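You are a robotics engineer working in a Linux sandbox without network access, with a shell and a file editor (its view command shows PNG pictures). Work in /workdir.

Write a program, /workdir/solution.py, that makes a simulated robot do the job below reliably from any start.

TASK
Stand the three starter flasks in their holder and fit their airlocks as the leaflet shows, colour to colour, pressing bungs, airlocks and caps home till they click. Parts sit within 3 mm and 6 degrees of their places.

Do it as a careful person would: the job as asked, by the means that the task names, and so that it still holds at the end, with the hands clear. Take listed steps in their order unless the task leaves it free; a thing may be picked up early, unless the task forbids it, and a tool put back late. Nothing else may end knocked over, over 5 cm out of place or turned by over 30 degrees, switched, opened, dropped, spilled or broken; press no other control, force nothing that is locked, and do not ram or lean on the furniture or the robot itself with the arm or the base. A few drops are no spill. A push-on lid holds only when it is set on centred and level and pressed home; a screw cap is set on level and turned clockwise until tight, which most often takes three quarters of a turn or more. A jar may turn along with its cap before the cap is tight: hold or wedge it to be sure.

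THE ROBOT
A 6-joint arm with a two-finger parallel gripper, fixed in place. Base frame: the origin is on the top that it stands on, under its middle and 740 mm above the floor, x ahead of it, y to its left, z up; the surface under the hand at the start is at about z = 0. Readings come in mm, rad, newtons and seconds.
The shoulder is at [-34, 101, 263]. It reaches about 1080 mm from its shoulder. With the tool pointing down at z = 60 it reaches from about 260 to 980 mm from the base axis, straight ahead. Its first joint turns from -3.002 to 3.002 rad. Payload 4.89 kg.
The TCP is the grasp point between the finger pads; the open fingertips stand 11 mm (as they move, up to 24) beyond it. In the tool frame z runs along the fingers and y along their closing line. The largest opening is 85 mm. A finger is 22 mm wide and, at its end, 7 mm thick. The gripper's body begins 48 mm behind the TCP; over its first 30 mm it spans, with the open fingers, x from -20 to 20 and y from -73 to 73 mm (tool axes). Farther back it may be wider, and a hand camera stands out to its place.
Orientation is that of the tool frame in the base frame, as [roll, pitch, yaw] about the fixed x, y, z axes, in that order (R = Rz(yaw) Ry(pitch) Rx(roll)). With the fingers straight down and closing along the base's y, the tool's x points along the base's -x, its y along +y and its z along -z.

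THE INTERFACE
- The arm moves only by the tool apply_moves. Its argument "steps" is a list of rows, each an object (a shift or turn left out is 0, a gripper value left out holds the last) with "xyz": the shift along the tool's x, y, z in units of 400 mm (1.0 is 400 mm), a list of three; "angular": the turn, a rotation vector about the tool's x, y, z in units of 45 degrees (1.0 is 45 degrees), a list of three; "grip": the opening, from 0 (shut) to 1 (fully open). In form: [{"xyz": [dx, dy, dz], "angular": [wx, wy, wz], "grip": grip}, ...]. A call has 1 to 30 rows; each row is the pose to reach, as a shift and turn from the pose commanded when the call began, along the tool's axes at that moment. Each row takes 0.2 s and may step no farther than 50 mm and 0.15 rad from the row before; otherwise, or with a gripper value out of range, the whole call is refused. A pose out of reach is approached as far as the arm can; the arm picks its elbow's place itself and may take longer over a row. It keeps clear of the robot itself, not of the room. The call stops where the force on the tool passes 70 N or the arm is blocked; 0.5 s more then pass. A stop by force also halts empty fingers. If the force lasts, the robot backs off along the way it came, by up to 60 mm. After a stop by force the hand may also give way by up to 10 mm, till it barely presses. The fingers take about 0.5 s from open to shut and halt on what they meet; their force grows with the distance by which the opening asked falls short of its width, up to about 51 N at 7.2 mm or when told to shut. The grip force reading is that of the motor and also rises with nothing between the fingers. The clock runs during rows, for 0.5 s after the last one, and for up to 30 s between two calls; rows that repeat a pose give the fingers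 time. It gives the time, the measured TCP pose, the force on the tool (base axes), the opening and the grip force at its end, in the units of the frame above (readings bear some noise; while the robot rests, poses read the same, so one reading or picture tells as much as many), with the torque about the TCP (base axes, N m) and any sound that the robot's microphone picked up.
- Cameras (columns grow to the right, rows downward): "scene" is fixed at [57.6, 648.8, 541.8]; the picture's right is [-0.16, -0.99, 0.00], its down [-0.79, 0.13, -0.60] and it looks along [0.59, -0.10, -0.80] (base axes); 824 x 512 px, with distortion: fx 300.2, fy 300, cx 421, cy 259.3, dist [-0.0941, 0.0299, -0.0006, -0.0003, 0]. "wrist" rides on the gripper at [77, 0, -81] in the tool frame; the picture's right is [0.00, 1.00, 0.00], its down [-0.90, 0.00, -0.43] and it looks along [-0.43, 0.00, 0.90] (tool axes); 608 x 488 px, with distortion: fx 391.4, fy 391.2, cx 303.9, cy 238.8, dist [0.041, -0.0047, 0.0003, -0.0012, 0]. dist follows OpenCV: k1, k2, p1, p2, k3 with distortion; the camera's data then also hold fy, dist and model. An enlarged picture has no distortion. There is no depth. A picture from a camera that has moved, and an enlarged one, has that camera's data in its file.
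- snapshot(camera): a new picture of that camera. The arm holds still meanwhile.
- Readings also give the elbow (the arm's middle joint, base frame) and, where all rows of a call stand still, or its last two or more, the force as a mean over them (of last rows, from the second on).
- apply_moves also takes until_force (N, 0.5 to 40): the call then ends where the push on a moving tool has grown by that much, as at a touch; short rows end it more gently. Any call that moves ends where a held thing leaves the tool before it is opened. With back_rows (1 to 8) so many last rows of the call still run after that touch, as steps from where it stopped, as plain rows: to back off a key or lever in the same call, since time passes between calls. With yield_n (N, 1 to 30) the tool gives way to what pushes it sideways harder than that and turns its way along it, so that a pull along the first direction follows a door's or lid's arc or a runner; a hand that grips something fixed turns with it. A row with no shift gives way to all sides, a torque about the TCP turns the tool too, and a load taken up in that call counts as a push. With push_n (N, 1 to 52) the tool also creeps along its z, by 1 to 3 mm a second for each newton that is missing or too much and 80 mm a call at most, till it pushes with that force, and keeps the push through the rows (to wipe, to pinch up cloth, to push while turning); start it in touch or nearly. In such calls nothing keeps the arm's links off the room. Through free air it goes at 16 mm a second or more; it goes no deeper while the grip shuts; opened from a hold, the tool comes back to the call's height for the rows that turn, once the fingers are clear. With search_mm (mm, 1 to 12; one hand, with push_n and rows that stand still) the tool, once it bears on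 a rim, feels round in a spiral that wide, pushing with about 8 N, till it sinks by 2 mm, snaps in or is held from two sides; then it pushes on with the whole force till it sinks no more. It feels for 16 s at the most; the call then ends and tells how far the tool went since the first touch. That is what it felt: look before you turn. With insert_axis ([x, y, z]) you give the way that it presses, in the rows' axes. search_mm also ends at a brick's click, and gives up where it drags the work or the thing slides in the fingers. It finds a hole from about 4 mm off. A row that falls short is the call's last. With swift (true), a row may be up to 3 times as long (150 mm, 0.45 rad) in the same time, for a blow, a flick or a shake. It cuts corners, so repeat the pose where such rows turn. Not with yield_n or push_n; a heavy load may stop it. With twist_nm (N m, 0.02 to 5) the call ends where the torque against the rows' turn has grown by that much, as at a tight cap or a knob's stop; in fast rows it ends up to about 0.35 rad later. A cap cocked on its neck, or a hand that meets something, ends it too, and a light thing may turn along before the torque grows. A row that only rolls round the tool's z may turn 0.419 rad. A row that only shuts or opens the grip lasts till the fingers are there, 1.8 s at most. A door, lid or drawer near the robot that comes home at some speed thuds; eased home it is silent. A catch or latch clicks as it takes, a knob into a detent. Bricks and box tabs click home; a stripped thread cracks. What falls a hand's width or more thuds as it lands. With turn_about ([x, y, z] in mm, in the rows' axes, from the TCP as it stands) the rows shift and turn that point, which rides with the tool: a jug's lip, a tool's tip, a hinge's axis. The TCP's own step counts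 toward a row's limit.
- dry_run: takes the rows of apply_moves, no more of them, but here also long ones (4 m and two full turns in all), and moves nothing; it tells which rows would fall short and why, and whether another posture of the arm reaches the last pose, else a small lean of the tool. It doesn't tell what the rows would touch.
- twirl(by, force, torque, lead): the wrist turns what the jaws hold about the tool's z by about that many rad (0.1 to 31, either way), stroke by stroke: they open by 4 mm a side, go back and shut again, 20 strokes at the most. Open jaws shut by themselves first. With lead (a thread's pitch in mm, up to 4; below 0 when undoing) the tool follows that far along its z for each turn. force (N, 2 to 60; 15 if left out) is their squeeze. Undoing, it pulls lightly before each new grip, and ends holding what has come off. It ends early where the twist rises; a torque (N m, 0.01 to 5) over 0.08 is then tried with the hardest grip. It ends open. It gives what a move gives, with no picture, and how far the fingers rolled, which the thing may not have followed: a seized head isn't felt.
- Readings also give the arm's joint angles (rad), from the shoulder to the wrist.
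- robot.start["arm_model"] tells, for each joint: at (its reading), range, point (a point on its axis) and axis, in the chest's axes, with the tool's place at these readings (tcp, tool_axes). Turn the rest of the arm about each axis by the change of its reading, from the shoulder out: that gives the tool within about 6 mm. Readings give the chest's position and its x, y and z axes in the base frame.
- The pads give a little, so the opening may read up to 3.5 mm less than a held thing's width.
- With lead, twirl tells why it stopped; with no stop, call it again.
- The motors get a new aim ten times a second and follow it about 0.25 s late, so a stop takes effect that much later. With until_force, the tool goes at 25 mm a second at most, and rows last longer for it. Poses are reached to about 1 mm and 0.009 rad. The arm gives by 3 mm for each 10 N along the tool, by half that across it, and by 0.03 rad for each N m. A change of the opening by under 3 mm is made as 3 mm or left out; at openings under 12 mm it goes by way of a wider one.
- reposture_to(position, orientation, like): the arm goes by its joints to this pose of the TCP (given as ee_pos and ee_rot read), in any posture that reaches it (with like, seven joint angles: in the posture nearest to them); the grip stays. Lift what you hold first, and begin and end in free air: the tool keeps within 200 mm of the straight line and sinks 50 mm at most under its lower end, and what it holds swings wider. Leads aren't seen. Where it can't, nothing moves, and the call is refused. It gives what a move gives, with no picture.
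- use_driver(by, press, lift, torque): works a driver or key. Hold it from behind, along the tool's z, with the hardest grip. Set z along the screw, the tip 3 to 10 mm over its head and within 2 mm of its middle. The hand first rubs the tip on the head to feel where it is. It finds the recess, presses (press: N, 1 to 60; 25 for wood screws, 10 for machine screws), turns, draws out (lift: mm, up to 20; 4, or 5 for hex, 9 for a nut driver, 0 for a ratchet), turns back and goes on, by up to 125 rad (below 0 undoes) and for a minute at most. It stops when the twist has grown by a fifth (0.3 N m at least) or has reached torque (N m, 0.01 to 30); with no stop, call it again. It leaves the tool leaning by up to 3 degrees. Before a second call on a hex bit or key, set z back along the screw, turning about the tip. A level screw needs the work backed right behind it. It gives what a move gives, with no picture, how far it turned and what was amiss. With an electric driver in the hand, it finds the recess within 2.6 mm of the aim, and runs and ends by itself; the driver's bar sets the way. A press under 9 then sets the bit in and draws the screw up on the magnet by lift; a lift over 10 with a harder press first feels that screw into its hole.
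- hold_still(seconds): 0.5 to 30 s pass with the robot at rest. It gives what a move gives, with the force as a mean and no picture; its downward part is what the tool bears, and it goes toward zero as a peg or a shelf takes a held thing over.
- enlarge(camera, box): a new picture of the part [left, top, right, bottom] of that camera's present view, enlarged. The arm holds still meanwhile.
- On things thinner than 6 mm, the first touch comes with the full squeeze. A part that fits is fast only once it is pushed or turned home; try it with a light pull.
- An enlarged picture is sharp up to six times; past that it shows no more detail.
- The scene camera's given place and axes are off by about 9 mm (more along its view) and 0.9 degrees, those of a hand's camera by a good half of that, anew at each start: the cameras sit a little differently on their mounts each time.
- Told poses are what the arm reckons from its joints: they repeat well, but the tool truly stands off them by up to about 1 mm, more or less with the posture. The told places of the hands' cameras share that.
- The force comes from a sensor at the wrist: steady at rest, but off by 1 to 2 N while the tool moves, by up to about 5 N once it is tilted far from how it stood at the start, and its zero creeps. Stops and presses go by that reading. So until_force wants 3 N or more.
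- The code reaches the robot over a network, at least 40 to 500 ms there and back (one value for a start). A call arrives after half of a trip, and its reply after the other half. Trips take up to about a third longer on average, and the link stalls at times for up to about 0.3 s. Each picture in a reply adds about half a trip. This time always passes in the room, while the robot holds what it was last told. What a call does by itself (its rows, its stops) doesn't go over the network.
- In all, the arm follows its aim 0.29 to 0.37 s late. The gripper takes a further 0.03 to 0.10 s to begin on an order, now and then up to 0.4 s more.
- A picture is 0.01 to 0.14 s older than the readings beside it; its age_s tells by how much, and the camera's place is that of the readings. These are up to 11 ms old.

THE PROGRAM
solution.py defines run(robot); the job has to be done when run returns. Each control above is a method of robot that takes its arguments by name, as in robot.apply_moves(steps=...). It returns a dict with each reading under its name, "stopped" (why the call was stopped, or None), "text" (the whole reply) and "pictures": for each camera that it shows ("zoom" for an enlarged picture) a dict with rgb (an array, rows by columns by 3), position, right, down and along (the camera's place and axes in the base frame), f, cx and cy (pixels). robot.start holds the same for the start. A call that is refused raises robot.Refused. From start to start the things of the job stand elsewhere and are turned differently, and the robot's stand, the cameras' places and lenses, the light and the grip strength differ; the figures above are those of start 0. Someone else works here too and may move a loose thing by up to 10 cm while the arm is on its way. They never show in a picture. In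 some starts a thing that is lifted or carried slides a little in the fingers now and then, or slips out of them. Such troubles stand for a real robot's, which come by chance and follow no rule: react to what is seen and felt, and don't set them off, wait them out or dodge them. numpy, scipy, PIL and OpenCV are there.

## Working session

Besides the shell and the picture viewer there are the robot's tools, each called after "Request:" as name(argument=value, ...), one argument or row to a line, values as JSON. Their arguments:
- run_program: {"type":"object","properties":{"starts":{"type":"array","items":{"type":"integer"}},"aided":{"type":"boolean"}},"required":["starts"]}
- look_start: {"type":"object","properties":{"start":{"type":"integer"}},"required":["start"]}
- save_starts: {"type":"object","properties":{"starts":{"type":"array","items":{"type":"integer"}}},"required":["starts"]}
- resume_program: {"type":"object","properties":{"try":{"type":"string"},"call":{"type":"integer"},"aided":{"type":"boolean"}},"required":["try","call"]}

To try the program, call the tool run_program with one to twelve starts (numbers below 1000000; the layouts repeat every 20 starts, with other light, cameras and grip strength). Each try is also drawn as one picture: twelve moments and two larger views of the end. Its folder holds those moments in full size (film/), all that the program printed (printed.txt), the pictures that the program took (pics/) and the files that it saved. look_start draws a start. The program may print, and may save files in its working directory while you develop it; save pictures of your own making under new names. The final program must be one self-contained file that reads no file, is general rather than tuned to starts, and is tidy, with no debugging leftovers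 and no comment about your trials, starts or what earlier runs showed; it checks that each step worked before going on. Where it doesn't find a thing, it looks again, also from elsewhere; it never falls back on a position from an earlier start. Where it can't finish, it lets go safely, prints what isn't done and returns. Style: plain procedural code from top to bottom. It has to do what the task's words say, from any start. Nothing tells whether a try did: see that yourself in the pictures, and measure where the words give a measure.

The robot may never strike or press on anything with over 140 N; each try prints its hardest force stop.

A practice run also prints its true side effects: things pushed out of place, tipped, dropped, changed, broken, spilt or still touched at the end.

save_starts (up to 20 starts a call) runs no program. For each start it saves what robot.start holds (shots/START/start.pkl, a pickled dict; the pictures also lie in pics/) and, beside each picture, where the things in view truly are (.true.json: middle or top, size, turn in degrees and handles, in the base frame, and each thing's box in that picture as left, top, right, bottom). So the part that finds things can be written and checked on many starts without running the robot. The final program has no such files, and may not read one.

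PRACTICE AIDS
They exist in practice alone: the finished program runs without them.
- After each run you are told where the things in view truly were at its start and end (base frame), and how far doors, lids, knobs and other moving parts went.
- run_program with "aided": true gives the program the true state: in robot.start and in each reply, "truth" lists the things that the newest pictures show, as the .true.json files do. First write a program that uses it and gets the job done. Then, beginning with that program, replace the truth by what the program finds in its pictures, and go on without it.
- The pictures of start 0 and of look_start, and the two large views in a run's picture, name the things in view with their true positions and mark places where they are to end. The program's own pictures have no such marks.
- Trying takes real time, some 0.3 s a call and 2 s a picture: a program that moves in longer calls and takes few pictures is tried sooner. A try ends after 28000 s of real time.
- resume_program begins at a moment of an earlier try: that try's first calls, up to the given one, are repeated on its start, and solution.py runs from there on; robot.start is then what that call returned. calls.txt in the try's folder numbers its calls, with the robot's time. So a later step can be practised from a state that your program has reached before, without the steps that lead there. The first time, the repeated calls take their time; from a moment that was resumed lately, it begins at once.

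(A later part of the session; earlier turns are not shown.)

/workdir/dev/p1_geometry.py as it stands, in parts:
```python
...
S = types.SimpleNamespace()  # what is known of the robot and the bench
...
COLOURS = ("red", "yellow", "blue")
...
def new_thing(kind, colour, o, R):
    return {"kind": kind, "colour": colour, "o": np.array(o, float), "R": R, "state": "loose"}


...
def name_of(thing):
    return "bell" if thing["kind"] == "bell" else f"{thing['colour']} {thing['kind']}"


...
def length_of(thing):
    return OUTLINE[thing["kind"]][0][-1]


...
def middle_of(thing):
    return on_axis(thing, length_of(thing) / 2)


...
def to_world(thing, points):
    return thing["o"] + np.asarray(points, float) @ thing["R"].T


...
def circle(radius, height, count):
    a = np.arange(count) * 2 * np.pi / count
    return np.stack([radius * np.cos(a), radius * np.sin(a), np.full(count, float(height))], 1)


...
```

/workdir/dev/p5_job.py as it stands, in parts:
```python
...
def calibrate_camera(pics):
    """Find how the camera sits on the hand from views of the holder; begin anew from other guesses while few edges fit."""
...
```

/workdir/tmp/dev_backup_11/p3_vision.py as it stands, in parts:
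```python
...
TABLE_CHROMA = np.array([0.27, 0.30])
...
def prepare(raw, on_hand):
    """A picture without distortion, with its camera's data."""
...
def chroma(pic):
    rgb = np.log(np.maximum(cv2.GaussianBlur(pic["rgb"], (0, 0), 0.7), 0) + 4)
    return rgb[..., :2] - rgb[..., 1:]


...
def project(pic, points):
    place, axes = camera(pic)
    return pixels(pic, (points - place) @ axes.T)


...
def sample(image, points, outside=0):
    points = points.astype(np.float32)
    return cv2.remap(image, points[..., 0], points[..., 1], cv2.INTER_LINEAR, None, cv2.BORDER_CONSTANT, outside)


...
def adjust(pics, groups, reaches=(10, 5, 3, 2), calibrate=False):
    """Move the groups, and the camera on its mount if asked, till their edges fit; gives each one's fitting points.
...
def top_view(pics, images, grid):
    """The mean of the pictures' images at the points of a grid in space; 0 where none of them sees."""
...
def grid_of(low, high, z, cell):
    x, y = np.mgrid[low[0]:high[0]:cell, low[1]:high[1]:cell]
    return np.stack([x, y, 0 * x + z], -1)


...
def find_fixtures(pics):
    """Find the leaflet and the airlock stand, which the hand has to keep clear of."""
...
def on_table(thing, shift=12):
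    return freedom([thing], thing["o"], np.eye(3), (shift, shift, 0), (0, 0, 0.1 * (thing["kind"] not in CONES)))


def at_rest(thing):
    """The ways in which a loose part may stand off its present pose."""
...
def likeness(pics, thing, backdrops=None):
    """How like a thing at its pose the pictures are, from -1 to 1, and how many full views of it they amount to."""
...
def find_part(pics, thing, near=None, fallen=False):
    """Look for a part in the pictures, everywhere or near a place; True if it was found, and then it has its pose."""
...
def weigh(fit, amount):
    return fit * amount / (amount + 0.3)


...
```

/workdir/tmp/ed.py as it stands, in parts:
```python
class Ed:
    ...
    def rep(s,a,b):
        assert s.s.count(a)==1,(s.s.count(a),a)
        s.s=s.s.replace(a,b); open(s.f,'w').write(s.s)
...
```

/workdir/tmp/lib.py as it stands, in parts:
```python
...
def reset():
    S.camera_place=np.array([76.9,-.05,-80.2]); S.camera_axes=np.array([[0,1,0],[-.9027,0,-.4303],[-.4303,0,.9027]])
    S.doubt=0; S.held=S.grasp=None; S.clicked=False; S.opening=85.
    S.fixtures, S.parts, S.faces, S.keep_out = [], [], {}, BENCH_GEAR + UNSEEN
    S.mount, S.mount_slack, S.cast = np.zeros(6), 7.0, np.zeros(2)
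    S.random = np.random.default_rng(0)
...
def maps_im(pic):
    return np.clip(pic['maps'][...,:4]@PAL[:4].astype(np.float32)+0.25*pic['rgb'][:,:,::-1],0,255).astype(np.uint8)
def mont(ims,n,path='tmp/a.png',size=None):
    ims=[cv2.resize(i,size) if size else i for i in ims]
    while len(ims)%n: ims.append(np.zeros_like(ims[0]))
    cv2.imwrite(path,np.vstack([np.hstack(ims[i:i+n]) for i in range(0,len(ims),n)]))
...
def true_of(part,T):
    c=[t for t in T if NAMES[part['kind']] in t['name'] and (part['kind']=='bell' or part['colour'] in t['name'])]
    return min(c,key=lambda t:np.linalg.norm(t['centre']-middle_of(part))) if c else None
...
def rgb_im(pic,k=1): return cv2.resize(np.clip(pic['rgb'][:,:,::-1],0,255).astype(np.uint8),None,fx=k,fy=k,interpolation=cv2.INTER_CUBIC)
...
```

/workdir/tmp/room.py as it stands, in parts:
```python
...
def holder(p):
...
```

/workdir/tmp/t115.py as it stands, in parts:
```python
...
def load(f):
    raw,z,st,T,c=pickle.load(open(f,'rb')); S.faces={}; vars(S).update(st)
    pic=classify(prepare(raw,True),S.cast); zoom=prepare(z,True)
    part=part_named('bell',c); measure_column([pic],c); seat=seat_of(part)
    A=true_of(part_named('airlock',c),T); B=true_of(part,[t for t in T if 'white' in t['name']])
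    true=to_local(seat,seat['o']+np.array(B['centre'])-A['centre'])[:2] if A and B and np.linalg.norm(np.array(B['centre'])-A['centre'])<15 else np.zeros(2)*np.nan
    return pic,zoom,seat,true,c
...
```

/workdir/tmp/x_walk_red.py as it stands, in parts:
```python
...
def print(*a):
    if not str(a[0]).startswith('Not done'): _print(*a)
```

View /workdir/tmp/a.png

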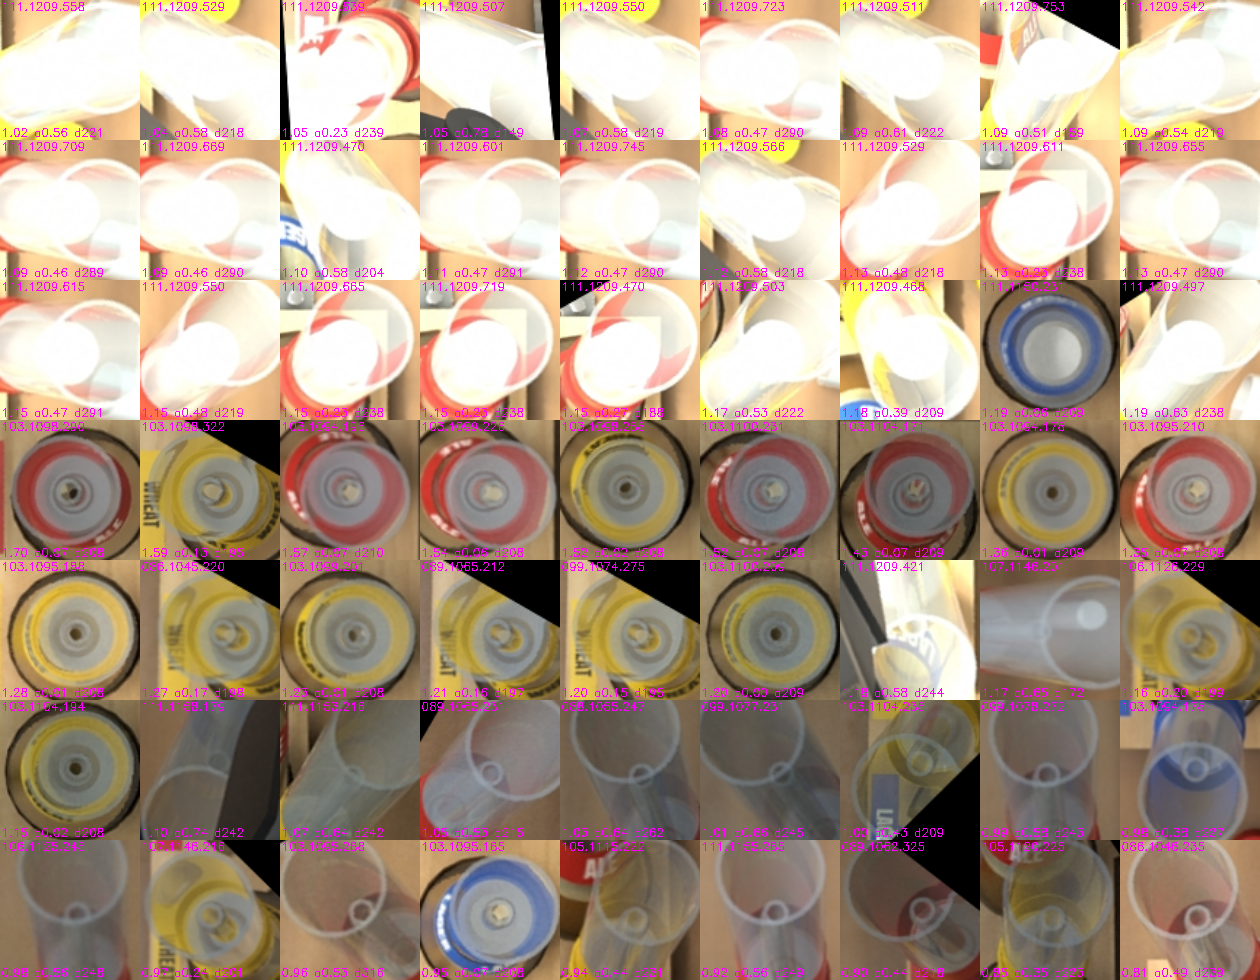

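```bash
cd /workdir; cat > tmp/t154.py <<'E'
exec(open('/workdir/tmp/lib.py').read())
O=pickle.load(open('tmp/bells.pkl','rb'))
def ring(o,r):
    return sample(o['patch'].astype(np.float32)[...,2].copy(),((circle(r,0,24)[:,1::-1]+24)*2)[None])[0]
for o in O:
    inner=np.concatenate([ring(o,r) for r in (1.5,3,4.5,6)]); outer=ring(o,15); mid=ring(o,7.5)
    o['even']=np.percentile(inner,15)/np.percentile(inner,85); o['r']=np.median(mid)/np.median(outer); o['v']=np.median(mid); o['r2']=np.median(inner)/np.median(outer)
    o['dark']=np.percentile(inner,15)/np.median(outer); o['lo']=np.percentile(inner,15)
P=[o for o in O if o['label']]; N=[o for o in O if not o['label']]
for k in ('even','r','r2','dark'):
    print(k,np.percentile([o[k] for o in P if '1209' not in o['run']],[0,.5,1,2,5,25,50]),np.percentile([o[k] for o in N],[50,75,95,98,99,100]))
print('neg',[(o['run'],o['call'],round(o['r'],2),round(o['even'],2),round(o['dark'],2),round(o['lo'])) for o in N if o['r']>1.14 or o['v']>200])
print('pos',[(o['run'],o['call'],round(o['r'],2),round(o['even'],2),round(o['dark'],2),round(o['lo'])) for o in P if (o['even']<0.9 or o['dark']<1.2) and '1209' not in o['run']])
print('pos',[(o['call'],round(o['r'],2),round(o['even'],2),round(o['lo'])) for o in P if '1209' in o['run']])
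E
python3 tmp/t154.py
```

```text
even [0.74 0.75 0.77 0.78 0.79 0.82 0.84] [0.67 0.74 0.82 0.84 0.86 0.87]
r [1.19 1.25 1.27 1.31 1.35 1.56 1.76] [0.98 1.04 1.2  1.45 1.54 1.71]
r2 [1.16 1.31 1.32 1.34 1.38 1.61 1.82] [1.02 1.09 1.29 1.44 1.51 1.53]
dark [1.14 1.22 1.24 1.26 1.3  1.5  1.72] [0.83 0.91 1.04 1.13 1.23 1.27]
neg [('086_start1045', 220, np.float32(1.29), np.float32(0.65), np.float32(1.03), 81), ('086_start1046', 214, np.float32(1.18), np.float32(0.61), np.float32(0.88), 100), ('089_start1065', 212, np.float32(1.23), np.float32(0.71), np.float32(1.15), 98), ('099_start1074', 275, np.float32(1.21), np.float32(0.75), np.float32(1.08), 99), ('103_start1094', 178, np.float32(1.36), np.float32(0.62), np.float32(0.95), 73), ('103_start1094', 196, np.float32(1.56), np.float32(0.81), np.float32(1.27), 114), ('103_start1095', 188, np.float32(1.27), np.float32(0.64), np.float32(0.87), 90), ('103_start1095', 210, np.float32(1.38), np.float32(0.79), np.float32(1.19), 116), ('103_start1098', 268, np.float32(1.5), np.float32(0.6), np.float32(0.94), 73), ('103_start1098', 290, np.float32(1.71), np.float32(0.58), np.float32(1.04), 74), ('103_start1098', 322, np.float32(1.59), np.float32(0.74), np.float32(1.22), 92), ('103_start1099', 201, np.float32(1.21), np.float32(0.79), np.float32(1.04), 99), ('103_start1099', 226, np.float32(1.54), np.float32(0.8), np.float32(1.27), 122), ('103_start1100', 209, np.float32(1.22), np.float32(0.61), np.float32(0.8), 71), ('103_start1100', 231, np.float32(1.52), np.float32(0.79), np.float32(1.26), 104), ('103_start1104', 171, np.float32(1.42), np.float32(0.74), np.float32(1.11), 77), ('103_start1104', 194, np.float32(1.15), np.float32(0.44), np.float32(0.56), 45), ('106_start1126', 229, np.float32(1.15), np.float32(0.66), np.float32(0.98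), 80), ('107_start1146', 201, np.float32(1.17), np.float32(0.83), np.float32(1.05), 146), ('111_start1209', 421, np.float32(1.18), np.float32(0.78), np.float32(0.98), 194)]
pos [('085_start1027', 198, np.float32(1.51), np.float32(0.8), np.float32(1.42), 168), ('085_start1027', 215, np.float32(1.53), np.float32(0.86), np.float32(1.49), 154), ('085_start1027', 215, np.float32(1.47), np.float32(0.81), np.float32(1.4), 162), ('085_start1027', 241, np.float32(1.52), np.float32(0.84), np.float32(1.46), 151), ('085_start1027', 241, np.float32(1.33), np.float32(0.84), np.float32(1.3), 149), ('085_start1027', 262, np.float32(1.49), np.float32(0.87), np.float32(1.48), 147), ('085_start1027', 279, np.float32(1.76), np.float32(0.8), np.float32(1.76), 164), ('086_start1036', 232, np.float32(1.42), np.float32(0.81), np.float32(1.35), 166), ('086_start1036', 255, np.float32(1.35), np.float32(0.87), np.float32(1.31), 159), ('086_start1036', 255, np.float32(1.41), np.float32(0.78), np.float32(1.32), 154), ('086_start1036', 279, np.float32(1.52), np.float32(0.83), np.float32(1.45), 162), ('086_start1036', 296, np.float32(1.6), np.float32(0.86), np.float32(1.59), 160), ('086_start1036', 313, np.float32(1.4), np.float32(0.8), np.float32(1.36), 146), ('086_start1037', 216, np.float32(1.29), np.float32(0.82), np.float32(1.22), 172), ('086_start1037', 237, np.float32(1.74), np.float32(0.85), np.float32(1.71), 171), ('086_start1037', 237, np.float32(1.72), np.float32(0.82), np.float32(1.65), 161), ('086_start1037', 254, np.float32(1.84), np.float32(0.85), np.float32(1.78), 184), ('086_start1037', 254, np.float32(1.48), np.float32(0.84), np.float32(1.4), 145), ('086_start1037', 270, np.float32(1.76), np.float32(0.81), np.float32(1.71), 151), ('086_start1037', 287, np.float32(1.86), np.float32(0.84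), np.float32(1.86), 180), ('086_start1038', 214, np.float32(1.77), np.float32(0.81), np.float32(1.65), 155), ('086_start1038', 238, np.float32(1.91), np.float32(0.82), np.float32(1.83), 142), ('086_start1038', 238, np.float32(1.58), np.float32(0.82), np.float32(1.5), 148), ('086_start1038', 253, np.float32(1.75), np.float32(0.82), np.float32(1.61), 145), ('086_start1038', 272, np.float32(1.63), np.float32(0.74), np.float32(1.43), 128), ('086_start1039', 259, np.float32(1.67), np.float32(0.78), np.float32(1.66), 152), ('086_start1039', 276, np.float32(1.47), np.float32(0.81), np.float32(1.47), 174), ('086_start1039', 276, np.float32(1.83), np.float32(0.8), np.float32(1.75), 176), ('086_start1039', 296, np.float32(1.98), np.float32(0.84), np.float32(1.88), 172), ('086_start1039', 296, np.float32(1.59), np.float32(0.82), np.float32(1.39), 130), ('086_start1039', 323, np.float32(1.66), np.float32(0.86), np.float32(1.62), 162), ('086_start1040', 221, np.float32(1.65), np.float32(0.81), np.float32(1.57), 181), ('086_start1040', 244, np.float32(1.63), np.float32(0.85), np.float32(1.61), 172), ('086_start1040', 244, np.float32(1.53), np.float32(0.78), np.float32(1.52), 156), ('086_start1040', 262, np.float32(1.89), np.float32(0.84), np.float32(1.82), 189), ('086_start1040', 262, np.float32(1.41), np.float32(0.87), np.float32(1.31), 160), ('086_start1040', 280, np.float32(1.44), np.float32(0.85), np.float32(1.42), 177), ('086_start1040', 298, np.float32(1.41), np.float32(0.78), np.float32(1.33), 167), ('086_start1041', 224, np.float32(1.71), np.float32(0.81), np.float32(1.64), 133), ('086_start1041', 245, np.float32(1.67), np.float32(0.82), np.float32(1.65), 131), ('086_start1041', 272, np.float32(1.45), np.float32(0.87), np.float32(1.37), 154), ('086_start1041', 272, np.float32(1.42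), np.float32(0.83), np.float32(1.39), 152), ('086_start1043', 229, np.float32(1.68), np.float32(0.8), np.float32(1.66), 181), ('086_start1043', 247, np.float32(1.83), np.float32(0.84), np.float32(1.77), 179), ('086_start1043', 247, np.float32(1.74), np.float32(0.76), np.float32(1.6), 169), ('086_start1043', 267, np.float32(1.64), np.float32(0.82), np.float32(1.61), 171), ('086_start1043', 267, np.float32(1.61), np.float32(0.81), np.float32(1.43), 147), ('086_start1043', 285, np.float32(1.89), np.float32(0.82), np.float32(1.83), 193), ('086_start1043', 318, np.float32(1.68), np.float32(0.81), np.float32(1.48), 161), ('086_start1044', 234, np.float32(1.81), np.float32(0.84), np.float32(1.71), 189), ('086_start1044', 265, np.float32(1.83), np.float32(0.87), np.float32(1.83), 169), ('086_start1044', 285, np.float32(1.44), np.float32(0.82), np.float32(1.36), 162), ('086_start1044', 316, np.float32(1.38), np.float32(0.82), np.float32(1.35), 174), ('086_start1045', 220, np.float32(1.65), np.float32(0.82), np.float32(1.59), 175), ('086_start1045', 235, np.float32(1.34), np.float32(0.89), np.float32(1.32), 153), ('086_start1045', 235, np.float32(1.44), np.float32(0.82), np.float32(1.36), 149), ('086_start1045', 252, np.float32(1.47), np.float32(0.83), np.float32(1.42), 161), ('086_start1045', 271, np.float32(1.42), np.float32(0.85), np.float32(1.4), 144), ('086_start1045', 290, np.float32(1.66), np.float32(0.83), np.float32(1.61), 141), ('086_start1046', 214, np.float32(1.78), np.float32(0.84), np.float32(1.68), 215), ('086_start1046', 235, np.float32(1.51), np.float32(0.83), np.float32(1.47), 202), ('086_start1046', 259, np.float32(1.97), np.float32(0.85), np.float32(1.89), 215), ('086_start1046', 259, np.float32(1.62), np.float32(0.82), np.float32(1.36), 155), ('086_start1046',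 276, np.float32(1.84), np.float32(0.83), np.float32(1.84), 198), ('086_start1046', 293, np.float32(1.74), np.float32(0.83), np.float32(1.7), 193), ('086_start1047', 215, np.float32(1.47), np.float32(0.82), np.float32(1.39), 157), ('086_start1047', 236, np.float32(1.39), np.float32(0.8), np.float32(1.36), 150), ('086_start1047', 262, np.float32(1.45), np.float32(0.84), np.float32(1.39), 143), ('086_start1047', 262, np.float32(1.36), np.float32(0.89), np.float32(1.31), 139), ('086_start1047', 280, np.float32(1.49), np.float32(0.88), np.float32(1.48), 136), ('086_start1047', 297, np.float32(1.81), np.float32(0.82), np.float32(1.84), 146), ('086_start1048', 204, np.float32(1.66), np.float32(0.82), np.float32(1.6), 126), ('086_start1048', 222, np.float32(1.64), np.float32(0.89), np.float32(1.63), 131), ('086_start1048', 242, np.float32(2.16), np.float32(0.88), np.float32(2.16), 157), ('086_start1048', 242, np.float32(1.49), np.float32(0.82), np.float32(1.36), 111), ('086_start1048', 259, np.float32(1.85), np.float32(0.82), np.float32(1.86), 122), ('086_start1048', 277, np.float32(1.5), np.float32(0.88), np.float32(1.44), 105), ('088_start1041', 215, np.float32(1.6), np.float32(0.81), np.float32(1.55), 146), ('088_start1041', 240, np.float32(1.49), np.float32(0.85), np.float32(1.49), 150), ('088_start1041', 258, np.float32(1.45), np.float32(0.79), np.float32(1.33), 151), ('088_start1041', 292, np.float32(1.35), np.float32(0.78), np.float32(1.27), 143), ('088_start1049', 214, np.float32(2.7), np.float32(0.82), np.float32(2.58), 162), ('088_start1049', 231, np.float32(1.94), np.float32(0.84), np.float32(1.94), 157), ('088_start1049', 231, np.float32(1.57), np.float32(0.84), np.float32(1.58), 161), ('088_start1049', 254, np.float32(1.51), np.float32(0.8), np.float32(1.41), 156),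 ('088_start1049', 288, np.float32(1.83), np.float32(0.82), np.float32(1.75), 171), ('088_start1050', 228, np.float32(1.54), np.float32(0.81), np.float32(1.48), 163), ('088_start1050', 245, np.float32(1.53), np.float32(0.85), np.float32(1.5), 167), ('088_start1050', 245, np.float32(1.52), np.float32(0.8), np.float32(1.41), 156), ('088_start1050', 263, np.float32(1.55), np.float32(0.83), np.float32(1.53), 176), ('088_start1050', 280, np.float32(1.37), np.float32(0.85), np.float32(1.32), 167), ('088_start1050', 296, np.float32(1.5), np.float32(0.83), np.float32(1.5), 148), ('088_start1051', 250, np.float32(1.72), np.float32(0.78), np.float32(1.6), 172), ('088_start1051', 267, np.float32(1.43), np.float32(0.85), np.float32(1.4), 153), ('088_start1051', 267, np.float32(1.43), np.float32(0.8), np.float32(1.33), 139), ('088_start1051', 291, np.float32(1.64), np.float32(0.8), np.float32(1.6), 163), ('088_start1052', 218, np.float32(1.65), np.float32(0.78), np.float32(1.52), 153), ('088_start1052', 233, np.float32(1.65), np.float32(0.84), np.float32(1.61), 123), ('088_start1052', 251, np.float32(1.74), np.float32(0.8), np.float32(1.7), 127), ('088_start1052', 276, np.float32(1.99), np.float32(0.8), np.float32(1.74), 117), ('088_start1052', 292, np.float32(1.91), np.float32(0.79), np.float32(1.9), 136), ('088_start1053', 218, np.float32(1.49), np.float32(0.8), np.float32(1.4), 146), ('088_start1053', 239, np.float32(1.41), np.float32(0.85), np.float32(1.38), 140), ('088_start1053', 239, np.float32(1.47), np.float32(0.81), np.float32(1.4), 152), ('088_start1053', 259, np.float32(1.53), np.float32(0.82), np.float32(1.49), 139), ('088_start1053', 273, np.float32(1.78), np.float32(0.83), np.float32(1.73), 141), ('088_start1053', 290, np.float32(1.91), np.float32(0.81), np.float32(1.82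), 150), ('088_start1054', 252, np.float32(1.66), np.float32(0.83), np.float32(1.58), 123), ('088_start1054', 277, np.float32(1.56), np.float32(0.81), np.float32(1.52), 112), ('088_start1054', 277, np.float32(2.02), np.float32(0.85), np.float32(1.84), 139), ('088_start1054', 294, np.float32(1.84), np.float32(0.82), np.float32(1.82), 123), ('088_start1054', 311, np.float32(1.72), np.float32(0.74), np.float32(1.49), 100), ('088_start1055', 227, np.float32(1.42), np.float32(0.8), np.float32(1.37), 173), ('088_start1055', 247, np.float32(1.29), np.float32(0.87), np.float32(1.28), 162), ('088_start1055', 247, np.float32(1.73), np.float32(0.81), np.float32(1.66), 169), ('088_start1055', 262, np.float32(1.53), np.float32(0.81), np.float32(1.49), 165), ('088_start1055', 262, np.float32(1.85), np.float32(0.8), np.float32(1.61), 145), ('088_start1055', 283, np.float32(1.38), np.float32(0.84), np.float32(1.35), 167), ('088_start1056', 233, np.float32(1.46), np.float32(0.81), np.float32(1.36), 152), ('088_start1056', 251, np.float32(1.41), np.float32(0.85), np.float32(1.38), 170), ('088_start1056', 251, np.float32(1.41), np.float32(0.8), np.float32(1.32), 175), ('088_start1056', 272, np.float32(1.45), np.float32(0.83), np.float32(1.41), 172), ('088_start1056', 272, np.float32(1.33), np.float32(0.85), np.float32(1.3), 170), ('088_start1056', 290, np.float32(1.6), np.float32(0.86), np.float32(1.58), 158), ('088_start1056', 307, np.float32(1.4), np.float32(0.78), np.float32(1.32), 169), ('088_start1057', 215, np.float32(1.27), np.float32(0.83), np.float32(1.21), 212), ('088_start1057', 231, np.float32(1.75), np.float32(0.86), np.float32(1.72), 210), ('088_start1057', 231, np.float32(1.72), np.float32(0.84), np.float32(1.73), 207), ('088_start1057', 247, np.float32(2.04), np.float32(0.85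), np.float32(1.93), 208), ('088_start1057', 247, np.float32(1.58), np.float32(0.86), np.float32(1.48), 175), ('088_start1058', 220, np.float32(1.64), np.float32(0.81), np.float32(1.56), 175), ('088_start1058', 247, np.float32(1.79), np.float32(0.87), np.float32(1.77), 176), ('088_start1058', 262, np.float32(1.89), np.float32(0.85), np.float32(1.8), 178), ('088_start1058', 262, np.float32(1.53), np.float32(0.82), np.float32(1.37), 143), ('088_start1058', 280, np.float32(1.71), np.float32(0.86), np.float32(1.68), 157), ('088_start1059', 238, np.float32(1.68), np.float32(0.8), np.float32(1.69), 164), ('088_start1059', 262, np.float32(1.71), np.float32(0.81), np.float32(1.68), 174), ('088_start1059', 288, np.float32(1.7), np.float32(0.82), np.float32(1.61), 156), ('088_start1059', 306, np.float32(1.59), np.float32(0.82), np.float32(1.6), 172), ('089_start1060', 214, np.float32(1.65), np.float32(0.82), np.float32(1.57), 192), ('089_start1060', 253, np.float32(1.82), np.float32(0.86), np.float32(1.75), 218), ('089_start1060', 253, np.float32(1.57), np.float32(0.82), np.float32(1.41), 161), ('089_start1060', 270, np.float32(1.47), np.float32(0.85), np.float32(1.46), 197), ('089_start1060', 286, np.float32(1.41), np.float32(0.83), np.float32(1.4), 191), ('089_start1061', 235, np.float32(1.55), np.float32(0.87), np.float32(1.51), 194), ('089_start1061', 250, np.float32(1.56), np.float32(0.88), np.float32(1.56), 206), ('089_start1061', 266, np.float32(1.35), np.float32(0.89), np.float32(1.34), 210), ('089_start1061', 266, np.float32(1.32), np.float32(0.86), np.float32(1.31), 204), ('089_start1062', 325, np.float32(1.85), np.float32(0.84), np.float32(1.84), 162), ('089_start1062', 345, np.float32(1.61), np.float32(0.79), np.float32(1.47), 140), ('089_start1063', 212, np.float32(1.78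), np.float32(0.77), np.float32(1.68), 176), ('089_start1063', 231, np.float32(1.71), np.float32(0.81), np.float32(1.71), 178), ('089_start1063', 251, np.float32(1.61), np.float32(0.79), np.float32(1.54), 173), ('089_start1063', 270, np.float32(1.77), np.float32(0.8), np.float32(1.77), 168), ('089_start1063', 289, np.float32(1.92), np.float32(0.77), np.float32(1.84), 147), ('089_start1064', 225, np.float32(1.85), np.float32(0.84), np.float32(1.78), 172), ('089_start1064', 240, np.float32(1.63), np.float32(0.87), np.float32(1.61), 179), ('089_start1064', 240, np.float32(1.38), np.float32(0.9), np.float32(1.36< truncated 86630 characters >.74), 197), ('110_start1249', 163, np.float32(1.83), np.float32(0.85), np.float32(1.76), 194), ('110_start1249', 171, np.float32(1.58), np.float32(0.86), np.float32(1.51), 213), ('110_start1249', 179, np.float32(2.24), np.float32(0.84), np.float32(2.16), 189), ('110_start1249', 190, np.float32(1.54), np.float32(0.85), np.float32(1.54), 207), ('110_start1249', 198, np.float32(1.54), np.float32(0.85), np.float32(1.55), 208), ('110_start1249', 211, np.float32(2.11), np.float32(0.84), np.float32(2.09), 195), ('110_start1249', 214, np.float32(2.08), np.float32(0.84), np.float32(2.09), 184), ('110_start1249', 222, np.float32(1.24), np.float32(0.88), np.float32(1.25), 225), ('110_start1249', 234, np.float32(1.26), np.float32(0.86), np.float32(1.26), 202), ('110_start1249', 237, np.float32(1.26), np.float32(0.86), np.float32(1.27), 199), ('110_start1249', 249, np.float32(1.28), np.float32(0.88), np.float32(1.29), 224), ('110_start1249', 257, np.float32(1.67), np.float32(0.85), np.float32(1.68), 204), ('110_start1249', 268, np.float32(1.76), np.float32(0.85), np.float32(1.76), 204), ('110_start1249', 271, np.float32(1.78), np.float32(0.85), np.float32(1.78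), 198), ('110_start1249', 282, np.float32(2.06), np.float32(0.86), np.float32(2.08), 207), ('110_start1249', 285, np.float32(2.03), np.float32(0.86), np.float32(2.03), 204), ('110_start1249', 296, np.float32(2.18), np.float32(0.84), np.float32(2.07), 212), ('110_start1249', 299, np.float32(2.25), np.float32(0.84), np.float32(2.14), 193), ('110_start1249', 311, np.float32(1.94), np.float32(0.85), np.float32(1.86), 196), ('110_start1249', 322, np.float32(1.93), np.float32(0.85), np.float32(1.82), 194), ('110_start1249', 325, np.float32(1.8), np.float32(0.85), np.float32(1.71), 194), ('110_start1249', 338, np.float32(1.55), np.float32(0.86), np.float32(1.52), 208), ('111_start1150', 217, np.float32(1.46), np.float32(0.8), np.float32(1.46), 157), ('111_start1150', 219, np.float32(1.23), np.float32(0.8), np.float32(1.25), 166), ('111_start1150', 231, np.float32(1.19), np.float32(0.83), np.float32(1.14), 154), ('111_start1150', 250, np.float32(1.4), np.float32(0.87), np.float32(1.38), 153), ('111_start1150', 250, np.float32(1.62), np.float32(0.79), np.float32(1.61), 158), ('111_start1150', 252, np.float32(2.03), np.float32(0.88), np.float32(2.01), 146), ('111_start1150', 252, np.float32(1.71), np.float32(0.8), np.float32(1.63), 150), ('111_start1150', 277, np.float32(1.51), np.float32(0.82), np.float32(1.46), 158), ('111_start1150', 279, np.float32(2.34), np.float32(0.83), np.float32(2.22), 157), ('111_start1150', 279, np.float32(1.52), np.float32(0.85), np.float32(1.51), 154), ('111_start1150', 297, np.float32(1.59), np.float32(0.82), np.float32(1.54), 143), ('111_start1150', 315, np.float32(1.53), np.float32(0.8), np.float32(1.5), 145), ('111_start1151', 231, np.float32(1.56), np.float32(0.8), np.float32(1.48), 172), ('111_start1151', 233, np.float32(1.34), np.float32(0.83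), np.float32(1.31), 185), ('111_start1151', 259, np.float32(1.38), np.float32(0.85), np.float32(1.35), 185), ('111_start1151', 259, np.float32(1.4), np.float32(0.8), np.float32(1.34), 172), ('111_start1151', 261, np.float32(1.64), np.float32(0.82), np.float32(1.57), 195), ('111_start1151', 285, np.float32(1.51), np.float32(0.83), np.float32(1.46), 207), ('111_start1151', 285, np.float32(1.54), np.float32(0.82), np.float32(1.5), 176), ('111_start1151', 287, np.float32(1.79), np.float32(0.83), np.float32(1.71), 180), ('111_start1151', 287, np.float32(1.41), np.float32(0.85), np.float32(1.4), 170), ('111_start1152', 209, np.float32(1.75), np.float32(0.81), np.float32(1.65), 146), ('111_start1152', 211, np.float32(1.37), np.float32(0.8), np.float32(1.28), 156), ('111_start1152', 230, np.float32(1.6), np.float32(0.85), np.float32(1.58), 138), ('111_start1152', 232, np.float32(2.25), np.float32(0.82), np.float32(2.2), 140), ('111_start1152', 232, np.float32(1.67), np.float32(0.81), np.float32(1.64), 149), ('111_start1152', 255, np.float32(1.59), np.float32(0.82), np.float32(1.55), 127), ('111_start1152', 257, np.float32(1.86), np.float32(0.82), np.float32(1.79), 135), ('111_start1152', 279, np.float32(1.9), np.float32(0.8), np.float32(1.75), 120), ('111_start1152', 295, np.float32(1.83), np.float32(0.81), np.float32(1.96), 150), ('111_start1153', 216, np.float32(1.48), np.float32(0.8), np.float32(1.41), 146), ('111_start1153', 218, np.float32(1.4), np.float32(0.81), np.float32(1.34), 146), ('111_start1153', 235, np.float32(1.41), np.float32(0.85), np.float32(1.4), 130), ('111_start1153', 235, np.float32(1.49), np.float32(0.81), np.float32(1.43), 134), ('111_start1153', 237, np.float32(2.31), np.float32(0.88), np.float32(2.29), 139), ('111_start1153', 237, np.float32(1.66), np.float32(0.82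), np.float32(1.62), 145), ('111_start1153', 256, np.float32(1.67), np.float32(0.82), np.float32(1.61), 136), ('111_start1153', 258, np.float32(1.61), np.float32(0.82), np.float32(1.6), 149), ('111_start1153', 277, np.float32(1.92), np.float32(0.82), np.float32(1.86), 138), ('111_start1153', 291, np.float32(1.89), np.float32(0.84), np.float32(1.9), 142), ('111_start1154', 227, np.float32(1.6), np.float32(0.84), np.float32(1.61), 190), ('111_start1154', 229, np.float32(1.26), np.float32(0.81), np.float32(1.24), 190), ('111_start1154', 240, np.float32(1.26), np.float32(0.81), np.float32(1.27), 177), ('111_start1154', 252, np.float32(1.34), np.float32(0.82), np.float32(1.27), 174), ('111_start1154', 281, np.float32(1.74), np.float32(0.82), np.float32(1.58), 140), ('111_start1154', 283, np.float32(2.0), np.float32(0.81), np.float32(1.87), 184), ('111_start1154', 283, np.float32(1.62), np.float32(0.81), np.float32(1.51), 182), ('111_start1154', 311, np.float32(1.9), np.float32(0.84), np.float32(1.92), 195), ('111_start1154', 313, np.float32(2.04), np.float32(0.82), np.float32(1.91), 186), ('111_start1154', 313, np.float32(1.56), np.float32(0.83), np.float32(1.54), 179), ('111_start1155', 234, np.float32(1.38), np.float32(0.79), np.float32(1.31), 190), ('111_start1155', 236, np.float32(1.37), np.float32(0.79), np.float32(1.29), 178), ('111_start1155', 263, np.float32(1.41), np.float32(0.88), np.float32(1.42), 180), ('111_start1155', 263, np.float32(1.65), np.float32(0.81), np.float32(1.58), 181), ('111_start1155', 265, np.float32(2.32), np.float32(0.83), np.float32(2.27), 191), ('111_start1155', 265, np.float32(1.65), np.float32(0.8), np.float32(1.56), 193), ('111_start1155', 279, np.float32(2.33), np.float32(0.83), np.float32(2.29), 189), ('111_start1155', 279, np.float32(1.65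), np.float32(0.8), np.float32(1.55), 191), ('111_start1155', 292, np.float32(1.65), np.float32(0.8), np.float32(1.56), 189), ('111_start1155', 306, np.float32(2.74), np.float32(0.83), np.float32(2.69), 180), ('111_start1155', 306, np.float32(1.67), np.float32(0.8), np.float32(1.58), 182), ('111_start1155', 332, np.float32(1.58), np.float32(0.81), np.float32(1.51), 203), ('111_start1155', 334, np.float32(1.81), np.float32(0.82), np.float32(1.76), 188), ('111_start1155', 355, np.float32(1.36), np.float32(0.82), np.float32(1.32), 191), ('111_start1156', 221, np.float32(1.44), np.float32(0.79), np.float32(1.36), 172), ('111_start1156', 223, np.float32(1.38), np.float32(0.8), np.float32(1.33), 167), ('111_start1156', 241, np.float32(1.41), np.float32(0.76), np.float32(1.31), 153), ('111_start1156', 243, np.float32(2.16), np.float32(0.9), np.float32(2.14), 171), ('111_start1156', 243, np.float32(1.69), np.float32(0.8), np.float32(1.64), 171), ('111_start1156', 255, np.float32(2.63), np.float32(0.84), np.float32(2.6), 150), ('111_start1156', 255, np.float32(1.72), np.float32(0.81), np.float32(1.72), 152), ('111_start1156', 272, np.float32(1.67), np.float32(0.82), np.float32(1.6), 166), ('111_start1156', 274, np.float32(2.06), np.float32(0.81), np.float32(1.98), 155), ('111_start1156', 274, np.float32(1.46), np.float32(0.86), np.float32(1.46), 153), ('111_start1156', 292, np.float32(1.72), np.float32(0.85), np.float32(1.7), 149), ('111_start1156', 309, np.float32(1.4), np.float32(0.75), np.float32(1.31), 159), ('111_start1157', 207, np.float32(1.91), np.float32(0.85), np.float32(1.9), 156), ('111_start1157', 209, np.float32(1.36), np.float32(0.8), np.float32(1.25), 140), ('111_start1157', 231, np.float32(1.76), np.float32(0.85), np.float32(1.7), 151), ('111_start1157', 231, np.float32(1.82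), np.float32(0.85), np.float32(1.8), 149), ('111_start1157', 233, np.float32(2.61), np.float32(0.82), np.float32(2.53), 136), ('111_start1157', 233, np.float32(1.64), np.float32(0.81), np.float32(1.57), 138), ('111_start1157', 253, np.float32(2.04), np.float32(0.85), np.float32(1.95), 138), ('111_start1157', 253, np.float32(1.64), np.float32(0.84), np.float32(1.5), 113), ('111_start1157', 255, np.float32(1.59), np.float32(0.82), np.float32(1.5), 138), ('111_start1157', 255, np.float32(1.55), np.float32(0.85), np.float32(1.54), 133), ('111_start1157', 291, np.float32(1.43), np.float32(0.85), np.float32(1.39), 123), ('111_start1158', 223, np.float32(1.71), np.float32(0.81), np.float32(1.6), 171), ('111_start1158', 225, np.float32(1.32), np.float32(0.81), np.float32(1.24), 153), ('111_start1158', 244, np.float32(1.79), np.float32(0.85), np.float32(1.78), 157), ('111_start1158', 244, np.float32(1.59), np.float32(0.82), np.float32(1.51), 178), ('111_start1158', 246, np.float32(2.79), np.float32(0.82), np.float32(2.72), 155), ('111_start1158', 246, np.float32(1.67), np.float32(0.8), np.float32(1.56), 163), ('111_start1158', 270, np.float32(1.88), np.float32(0.84), np.float32(1.77), 177), ('111_start1158', 270, np.float32(1.5), np.float32(0.83), np.float32(1.34), 136), ('111_start1158', 272, np.float32(1.43), np.float32(0.82), np.float32(1.35), 164), ('111_start1158', 272, np.float32(1.49), np.float32(0.84), np.float32(1.48), 162), ('111_start1158', 287, np.float32(1.74), np.float32(0.86), np.float32(1.72), 170), ('111_start1159', 231, np.float32(1.71), np.float32(0.83), np.float32(1.72), 173), ('111_start1159', 233, np.float32(1.3), np.float32(0.83), np.float32(1.22), 172), ('111_start1159', 260, np.float32(1.66), np.float32(0.86), np.float32(1.62), 178), ('111_start1159', 260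, np.float32(1.78), np.float32(0.87), np.float32(1.78), 189), ('111_start1159', 262, np.float32(2.47), np.float32(0.85), np.float32(2.39), 161), ('111_start1159', 262, np.float32(1.57), np.float32(0.83), np.float32(1.5), 165), ('111_start1159', 280, np.float32(1.88), np.float32(0.87), np.float32(1.83), 190), ('111_start1159', 280, np.float32(1.38), np.float32(0.86), np.float32(1.28), 153), ('111_start1159', 282, np.float32(1.32), np.float32(0.84), np.float32(1.28), 169), ('111_start1159', 282, np.float32(1.4), np.float32(0.88), np.float32(1.4), 164), ('111_start1159', 303, np.float32(1.62), np.float32(0.87), np.float32(1.6), 192), ('111_start1269', 244, np.float32(1.46), np.float32(0.88), np.float32(1.42), 165), ('111_start1269', 250, np.float32(1.99), np.float32(0.85), np.float32(1.96), 164), ('111_start1269', 252, np.float32(1.98), np.float32(0.86), np.float32(1.96), 164), ('111_start1269', 279, np.float32(1.58), np.float32(0.88), np.float32(1.55), 163), ('111_start1269', 281, np.float32(1.71), np.float32(0.83), np.float32(1.74), 177), ('111_start1269', 281, np.float32(2.02), np.float32(0.88), np.float32(1.99), 167), ('111_start1269', 300, np.float32(1.45), np.float32(0.81), np.float32(1.38), 165), ('111_start1269', 302, np.float32(1.7), np.float32(0.87), np.float32(1.67), 151), ('111_start1269', 302, np.float32(1.4), np.float32(0.81), np.float32(1.32), 151), ('111_start1269', 340, np.float32(1.76), np.float32(0.82), np.float32(1.75), 171)]
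pos [(119, np.float32(2.09), np.float32(1.0), 254), (121, np.float32(1.42), np.float32(1.0), 255), (128, np.float32(1.39), np.float32(1.0), 254), (131, np.float32(1.35), np.float32(1.0), 254), (134, np.float32(1.33), np.float32(1.0), 255), (137, np.float32(1.39), np.float32(1.0), 255), (140, np.float32(1.25), np.float32(1.0), 254), (143, np.float32(1.32), np.float32(1.0), 255), (146, np.float32(1.27), np.float32(1.0), 255), (149, np.float32(1.27), np.float32(1.0), 254), (152, np.float32(1.39), np.float32(1.0), 254), (155, np.float32(1.35), np.float32(1.0), 254), (103, np.float32(2.04), np.float32(1.0), 255), (105, np.float32(1.55), np.float32(1.0), 254), (117, np.float32(1.4), np.float32(1.0), 254), (128, np.float32(1.61), np.float32(1.0), 254), (135, np.float32(1.61), np.float32(1.0), 254), (147, np.float32(1.32), np.float32(1.0), 254), (160, np.float32(1.45), np.float32(1.0), 254), (163, np.float32(1.48), np.float32(1.0), 255), (177, np.float32(1.47), np.float32(1.0), 254), (191, np.float32(1.5), np.float32(1.0), 254), (202, np.float32(1.6), np.float32(1.0), 254), (205, np.float32(1.55), np.float32(1.0), 254), (208, np.float32(1.66), np.float32(1.0), 254), (222, np.float32(1.59), np.float32(1.0), 255), (234, np.float32(1.45), np.float32(1.0), 254), (237, np.float32(1.61), np.float32(1.0), 254), (240, np.float32(1.59), np.float32(1.0), 254), (243, np.float32(1.66), np.float32(1.0), 254), (246, np.float32(1.68), np.float32(1.0), 254), (249, np.float32(1.64), np.float32(1.0), 254), (252, np.float32(1.6), np.float32(1.0), 254), (421, np.float32(1.62), np.float32(1.0), 255), (423, np.float32(1.43), np.float32(1.0), 254), (426, np.float32(1.63), np.float32(1.0), 254), (429, np.float32(1.75), np.float32(1.0), 255), (443, np.float32(1.49), np.float32(1.0), 255), (468, np.float32(1.18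), np.float32(1.0), 255), (470, np.float32(1.15), np.float32(1.0), 254), (470, np.float32(1.1), np.float32(1.0), 254), (476, np.float32(1.2), np.float32(1.0), 254), (497, np.float32(1.19), np.float32(1.0), 254), (503, np.float32(1.17), np.float32(1.0), 255), (507, np.float32(1.05), np.float32(1.0), 254), (511, np.float32(1.21), np.float32(1.0), 254), (511, np.float32(1.08), np.float32(1.0), 254), (521, np.float32(1.19), np.float32(1.0), 255), (529, np.float32(1.12), np.float32(1.0), 255), (529, np.float32(1.04), np.float32(1.0), 254), (542, np.float32(1.09), np.float32(1.0), 254), (550, np.float32(1.15), np.float32(1.0), 254), (550, np.float32(1.07), np.float32(1.0), 254), (558, np.float32(1.02), np.float32(1.0), 254), (566, np.float32(1.22), np.float32(1.0), 254), (566, np.float32(1.12), np.float32(1.0), 254), (601, np.float32(1.11), np.float32(0.97), 248), (611, np.float32(1.13), np.float32(1.0), 255), (615, np.float32(1.15), np.float32(1.0), 254), (635, np.float32(1.23), np.float32(1.0), 254), (639, np.float32(1.05), np.float32(1.0), 254), (655, np.float32(1.13), np.float32(0.96), 240), (665, np.float32(1.15), np.float32(1.0), 254), (669, np.float32(1.09), np.float32(1.0), 254), (689, np.float32(1.22), np.float32(1.0), 255), (691, np.float32(1.2), np.float32(1.0), 254), (709, np.float32(1.09), np.float32(1.0), 254), (719, np.float32(1.16), np.float32(1.0), 255), (723, np.float32(1.08), np.float32(1.0), 254), (745, np.float32(1.12), np.float32(0.96), 245), (753, np.float32(1.1), np.float32(1.0), 254)]
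```

```bash
cd /workdir; cp -r dev tmp/dev_backup_12; grep -n "S.cast\|cast" dev/*.py | cut -c1-170; python3 - <<'E'
import sys; sys.path.insert(0,'/workdir/tmp')
from ed import Ed
e=Ed('p3_vision')
e.rep('''def classify(pic, cast):
    """Add, for each look, a map from 0 to 1 of where the picture shows it."""
    u, v = np.moveaxis(chroma(pic) - cast, -1, 0)
''','''def measure_cast(pics):
    """How far the table's colour is off its usual one: where it is not overexposed, and all over."""
    grid = to_world(S.holder, grid_of((-380, -300), (400, 180), 0, 10.0))
    table = top_view(pics, [np.dstack([chroma(pic), pic["rgb"][..., 0]]) for pic in pics], grid).reshape(-1, 3)
    table, red = table[table[:, 2] > 0, :2], table[table[:, 2] > 0, 2]
    return np.array([np.median(table[red <= max(235, np.percentile(red, 5))], 0), np.median(table, 0)]) - TABLE_CHROMA


def classify(pic, cast):
    """Add, for each look, a map from 0 to 1 of where the picture shows it."""
    glare = np.clip((pic["rgb"][..., :1] - 235) / 15, 0, 1)
    u, v = np.moveaxis(chroma(pic) - (1 - glare) * cast[0] - glare * cast[1], -1, 0)
''')
e=Ed('p5_job')
e.rep('''    table = top_view(pics, [chroma(pic) for pic in pics], to_world(S.holder, grid_of((-380, -300), (400, 180), 0, 10.0)))
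    S.cast = np.median(table.reshape(-1, 2), 0) - TABLE_CHROMA
''','''    S.cast = measure_cast(pics)
''')
e.rep("np.zeros(6), 7.0, np.zeros(2)","np.zeros(6), 7.0, np.zeros((2, 2))")
e.rep('''    light = [[sample(pic["rgb"], project(pic, to_world(seat, circle(r, length_of(seat), 24)))[None])[..., 2] for pic in pics]
             for r in (7.5, 15)]
    return np.median(light[0]) > 1.19 * np.median(light[1])
''','''    rings = to_world(seat, [circle(r, length_of(seat), 24) for r in (1.5, 3, 4.5, 6, 15)])
    blue = np.array([sample(pic["rgb"], project(pic, rings))[..., 2] for pic in pics])
    return np.percentile(blue[:, :-1], 15) > min(1.14 * np.median(blue[:, -1]), 238)
''')
E
cat tmp/ed.py | head -20; grep -n "def to_world" -A4 dev/p1_geometry.py
sed -i 's/    S.faces={}; vars(S).update(st)\r\?$/    S.faces={}; vars(S).update(st); S.cast=np.broadcast_to(S.cast,(2,2))/; s/np.zeros(6), 7.0, np.zeros(2)$/np.zeros(6), 7.0, np.zeros((2,2))/' tmp/lib.py
cat > tmp/t155.py <<'E'
exec(open('/workdir/tmp/lib.py').read())
import glob
for run in sys.argv[1:]:
    fs=sorted(glob.glob(f'runs/{run}/log/p*.pkl'))
    pics=[];TT={}
    for f in fs[:9]:
        raw,st,T=pickle.load(open(f,'rb')); S.faces={}; vars(S).update(st); pics.append(prepare(raw,True))
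        for t in T: TT[t['name'],tuple(t['centre'])]=t
    old=pickle.load(open(fs[12],'rb'))[1]['cast']
    S.cast=measure_cast(pics)
    for p in pics: classify(p,S.cast)
    calibrate_camera(pics); find_fixtures(pics)
    S.parts = [dict(new_thing(kind, colour, S.holder["o"], np.eye(3)), state="lost", failures=0, moves=0) for kind in ("flask", "bung", "cap", "airlock", "bell") for colour in COLOURS]
    found = [part for part in S.parts if find_part(pics, part)]
    adjust(pics, [on_table(S.holder)] + [at_rest(part) for part in found], (4, 3, 2), calibrate=True)
    err=[np.linalg.norm(true_of(p,TT.values())['centre']-middle_of(p)) for p in found]
    print(run,old,S.cast.ravel(),'lost',[name_of(p) for p in S.parts if p['state']=='lost'],'max err %.1f'%max(err),'min like %.2f'%min(weigh(*likeness(pics,p)) for p in found),[f['kind'] for f in S.fixtures])
    if '1209' in run:
        print([(name_of(p),round(float(weigh(*likeness(pics,p))),2)) for p in found])
        mont([x for p in pics[1:8:3] for x in (rgb_im(p),maps_im(p))],2)
E
python3 tmp/t155.py 111_start1209 086_start1046 089_start1061 106_start1128 107_start1144 111_start1152
```

```text
dev/p3_vision.py:31:def classify(pic, cast):
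dev/p3_vision.py:33:    u, v = np.moveaxis(chroma(pic) - cast, -1, 0)
dev/p3_vision.py:49:    return classify(pic, S.cast)
dev/p3_vision.py:241:            "spread": np.r_[np.broadcast_to(shifts, 3), np.broadcast_to(turns, 3)] + 1e-6}
dev/p5_job.py:36:        far = classify(prepare(S.robot.snapshot(camera=name)["pictures"][name], name == "wrist"), S.cast)
dev/p5_job.py:73:    S.cast = np.median(table.reshape(-1, 2), 0) - TABLE_CHROMA
dev/p5_job.py:75:        classify(pic, S.cast)
dev/p5_job.py:547:    S.mount, S.mount_slack, S.cast = np.zeros(6), 7.0, np.zeros(2)
dev/survey0.py:5:    S.mount, S.mount_slack, S.cast = np.zeros(6), 7.0, np.zeros(2)
class Ed:
    def __init__(s,f): s.f='/workdir/dev/'+f+'.py'; s.s=open(s.f).read()
    def rep(s,a,b):
        assert s.s.count(a)==1,(s.s.count(a),a)
        s.s=s.s.replace(a,b); open(s.f,'w').write(s.s)
    def between(s,a,b,new):
        i=s.s.index(a); j=s.s.index(b,i) if b else len(s.s)
        s.s=s.s[:i]+new+s.s[j:]; open(s.f,'w').write(s.s)
133:def to_world(thing, points):
134-    return thing["o"] + np.asarray(points, float) @ thing["R"].T
135-
136-
137-def to_local(thing, points):
111_start1209 [-0.18 -0.04] [-0.09 -0.02 -0.18 -0.04] lost [] max err 2.2 min like 0.49 ['leaflet', 'stand']
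[('red flask', 0.58), ('yellow flask', 0.75), ('blue flask', 0.71), ('red bung', 0.91), ('yellow bung', 0.7), ('blue bung', 0.49), ('red cap', 0.82), ('yellow cap', 0.86), ('blue cap', 0.66), ('red airlock', 0.55), ('yellow airlock', 0.71), ('blue airlock', 0.62), ('bell', 0.81), ('bell', 0.65), ('bell', 0.53)]
086_start1046 [-0.05 -0.01] [-0.05 -0.01 -0.05 -0.01] lost [] max err 1.7 min like 0.63 ['leaflet', 'stand']
089_start1061 [-0.06 -0.02] [-0.06 -0.02 -0.06 -0.02] lost [] max err 2.4 min like 0.42 ['leaflet', 'stand']
106_start1128 [-0.04 -0.02] [-0.04 -0.02 -0.04 -0.02] lost [] max err 2.4 min like 0.48 ['leaflet', 'stand']
107_start1144 [-0.23 -0.08] [-0.23 -0.08 -0.23 -0.08] lost [] max err 2.9 min like 0.49 ['leaflet', 'stand']
111_start1152 [0.1  0.06] [0.1  0.06 0.1  0.06] lost [] max err 1.3 min like 0.57 ['leaflet', 'stand']
```

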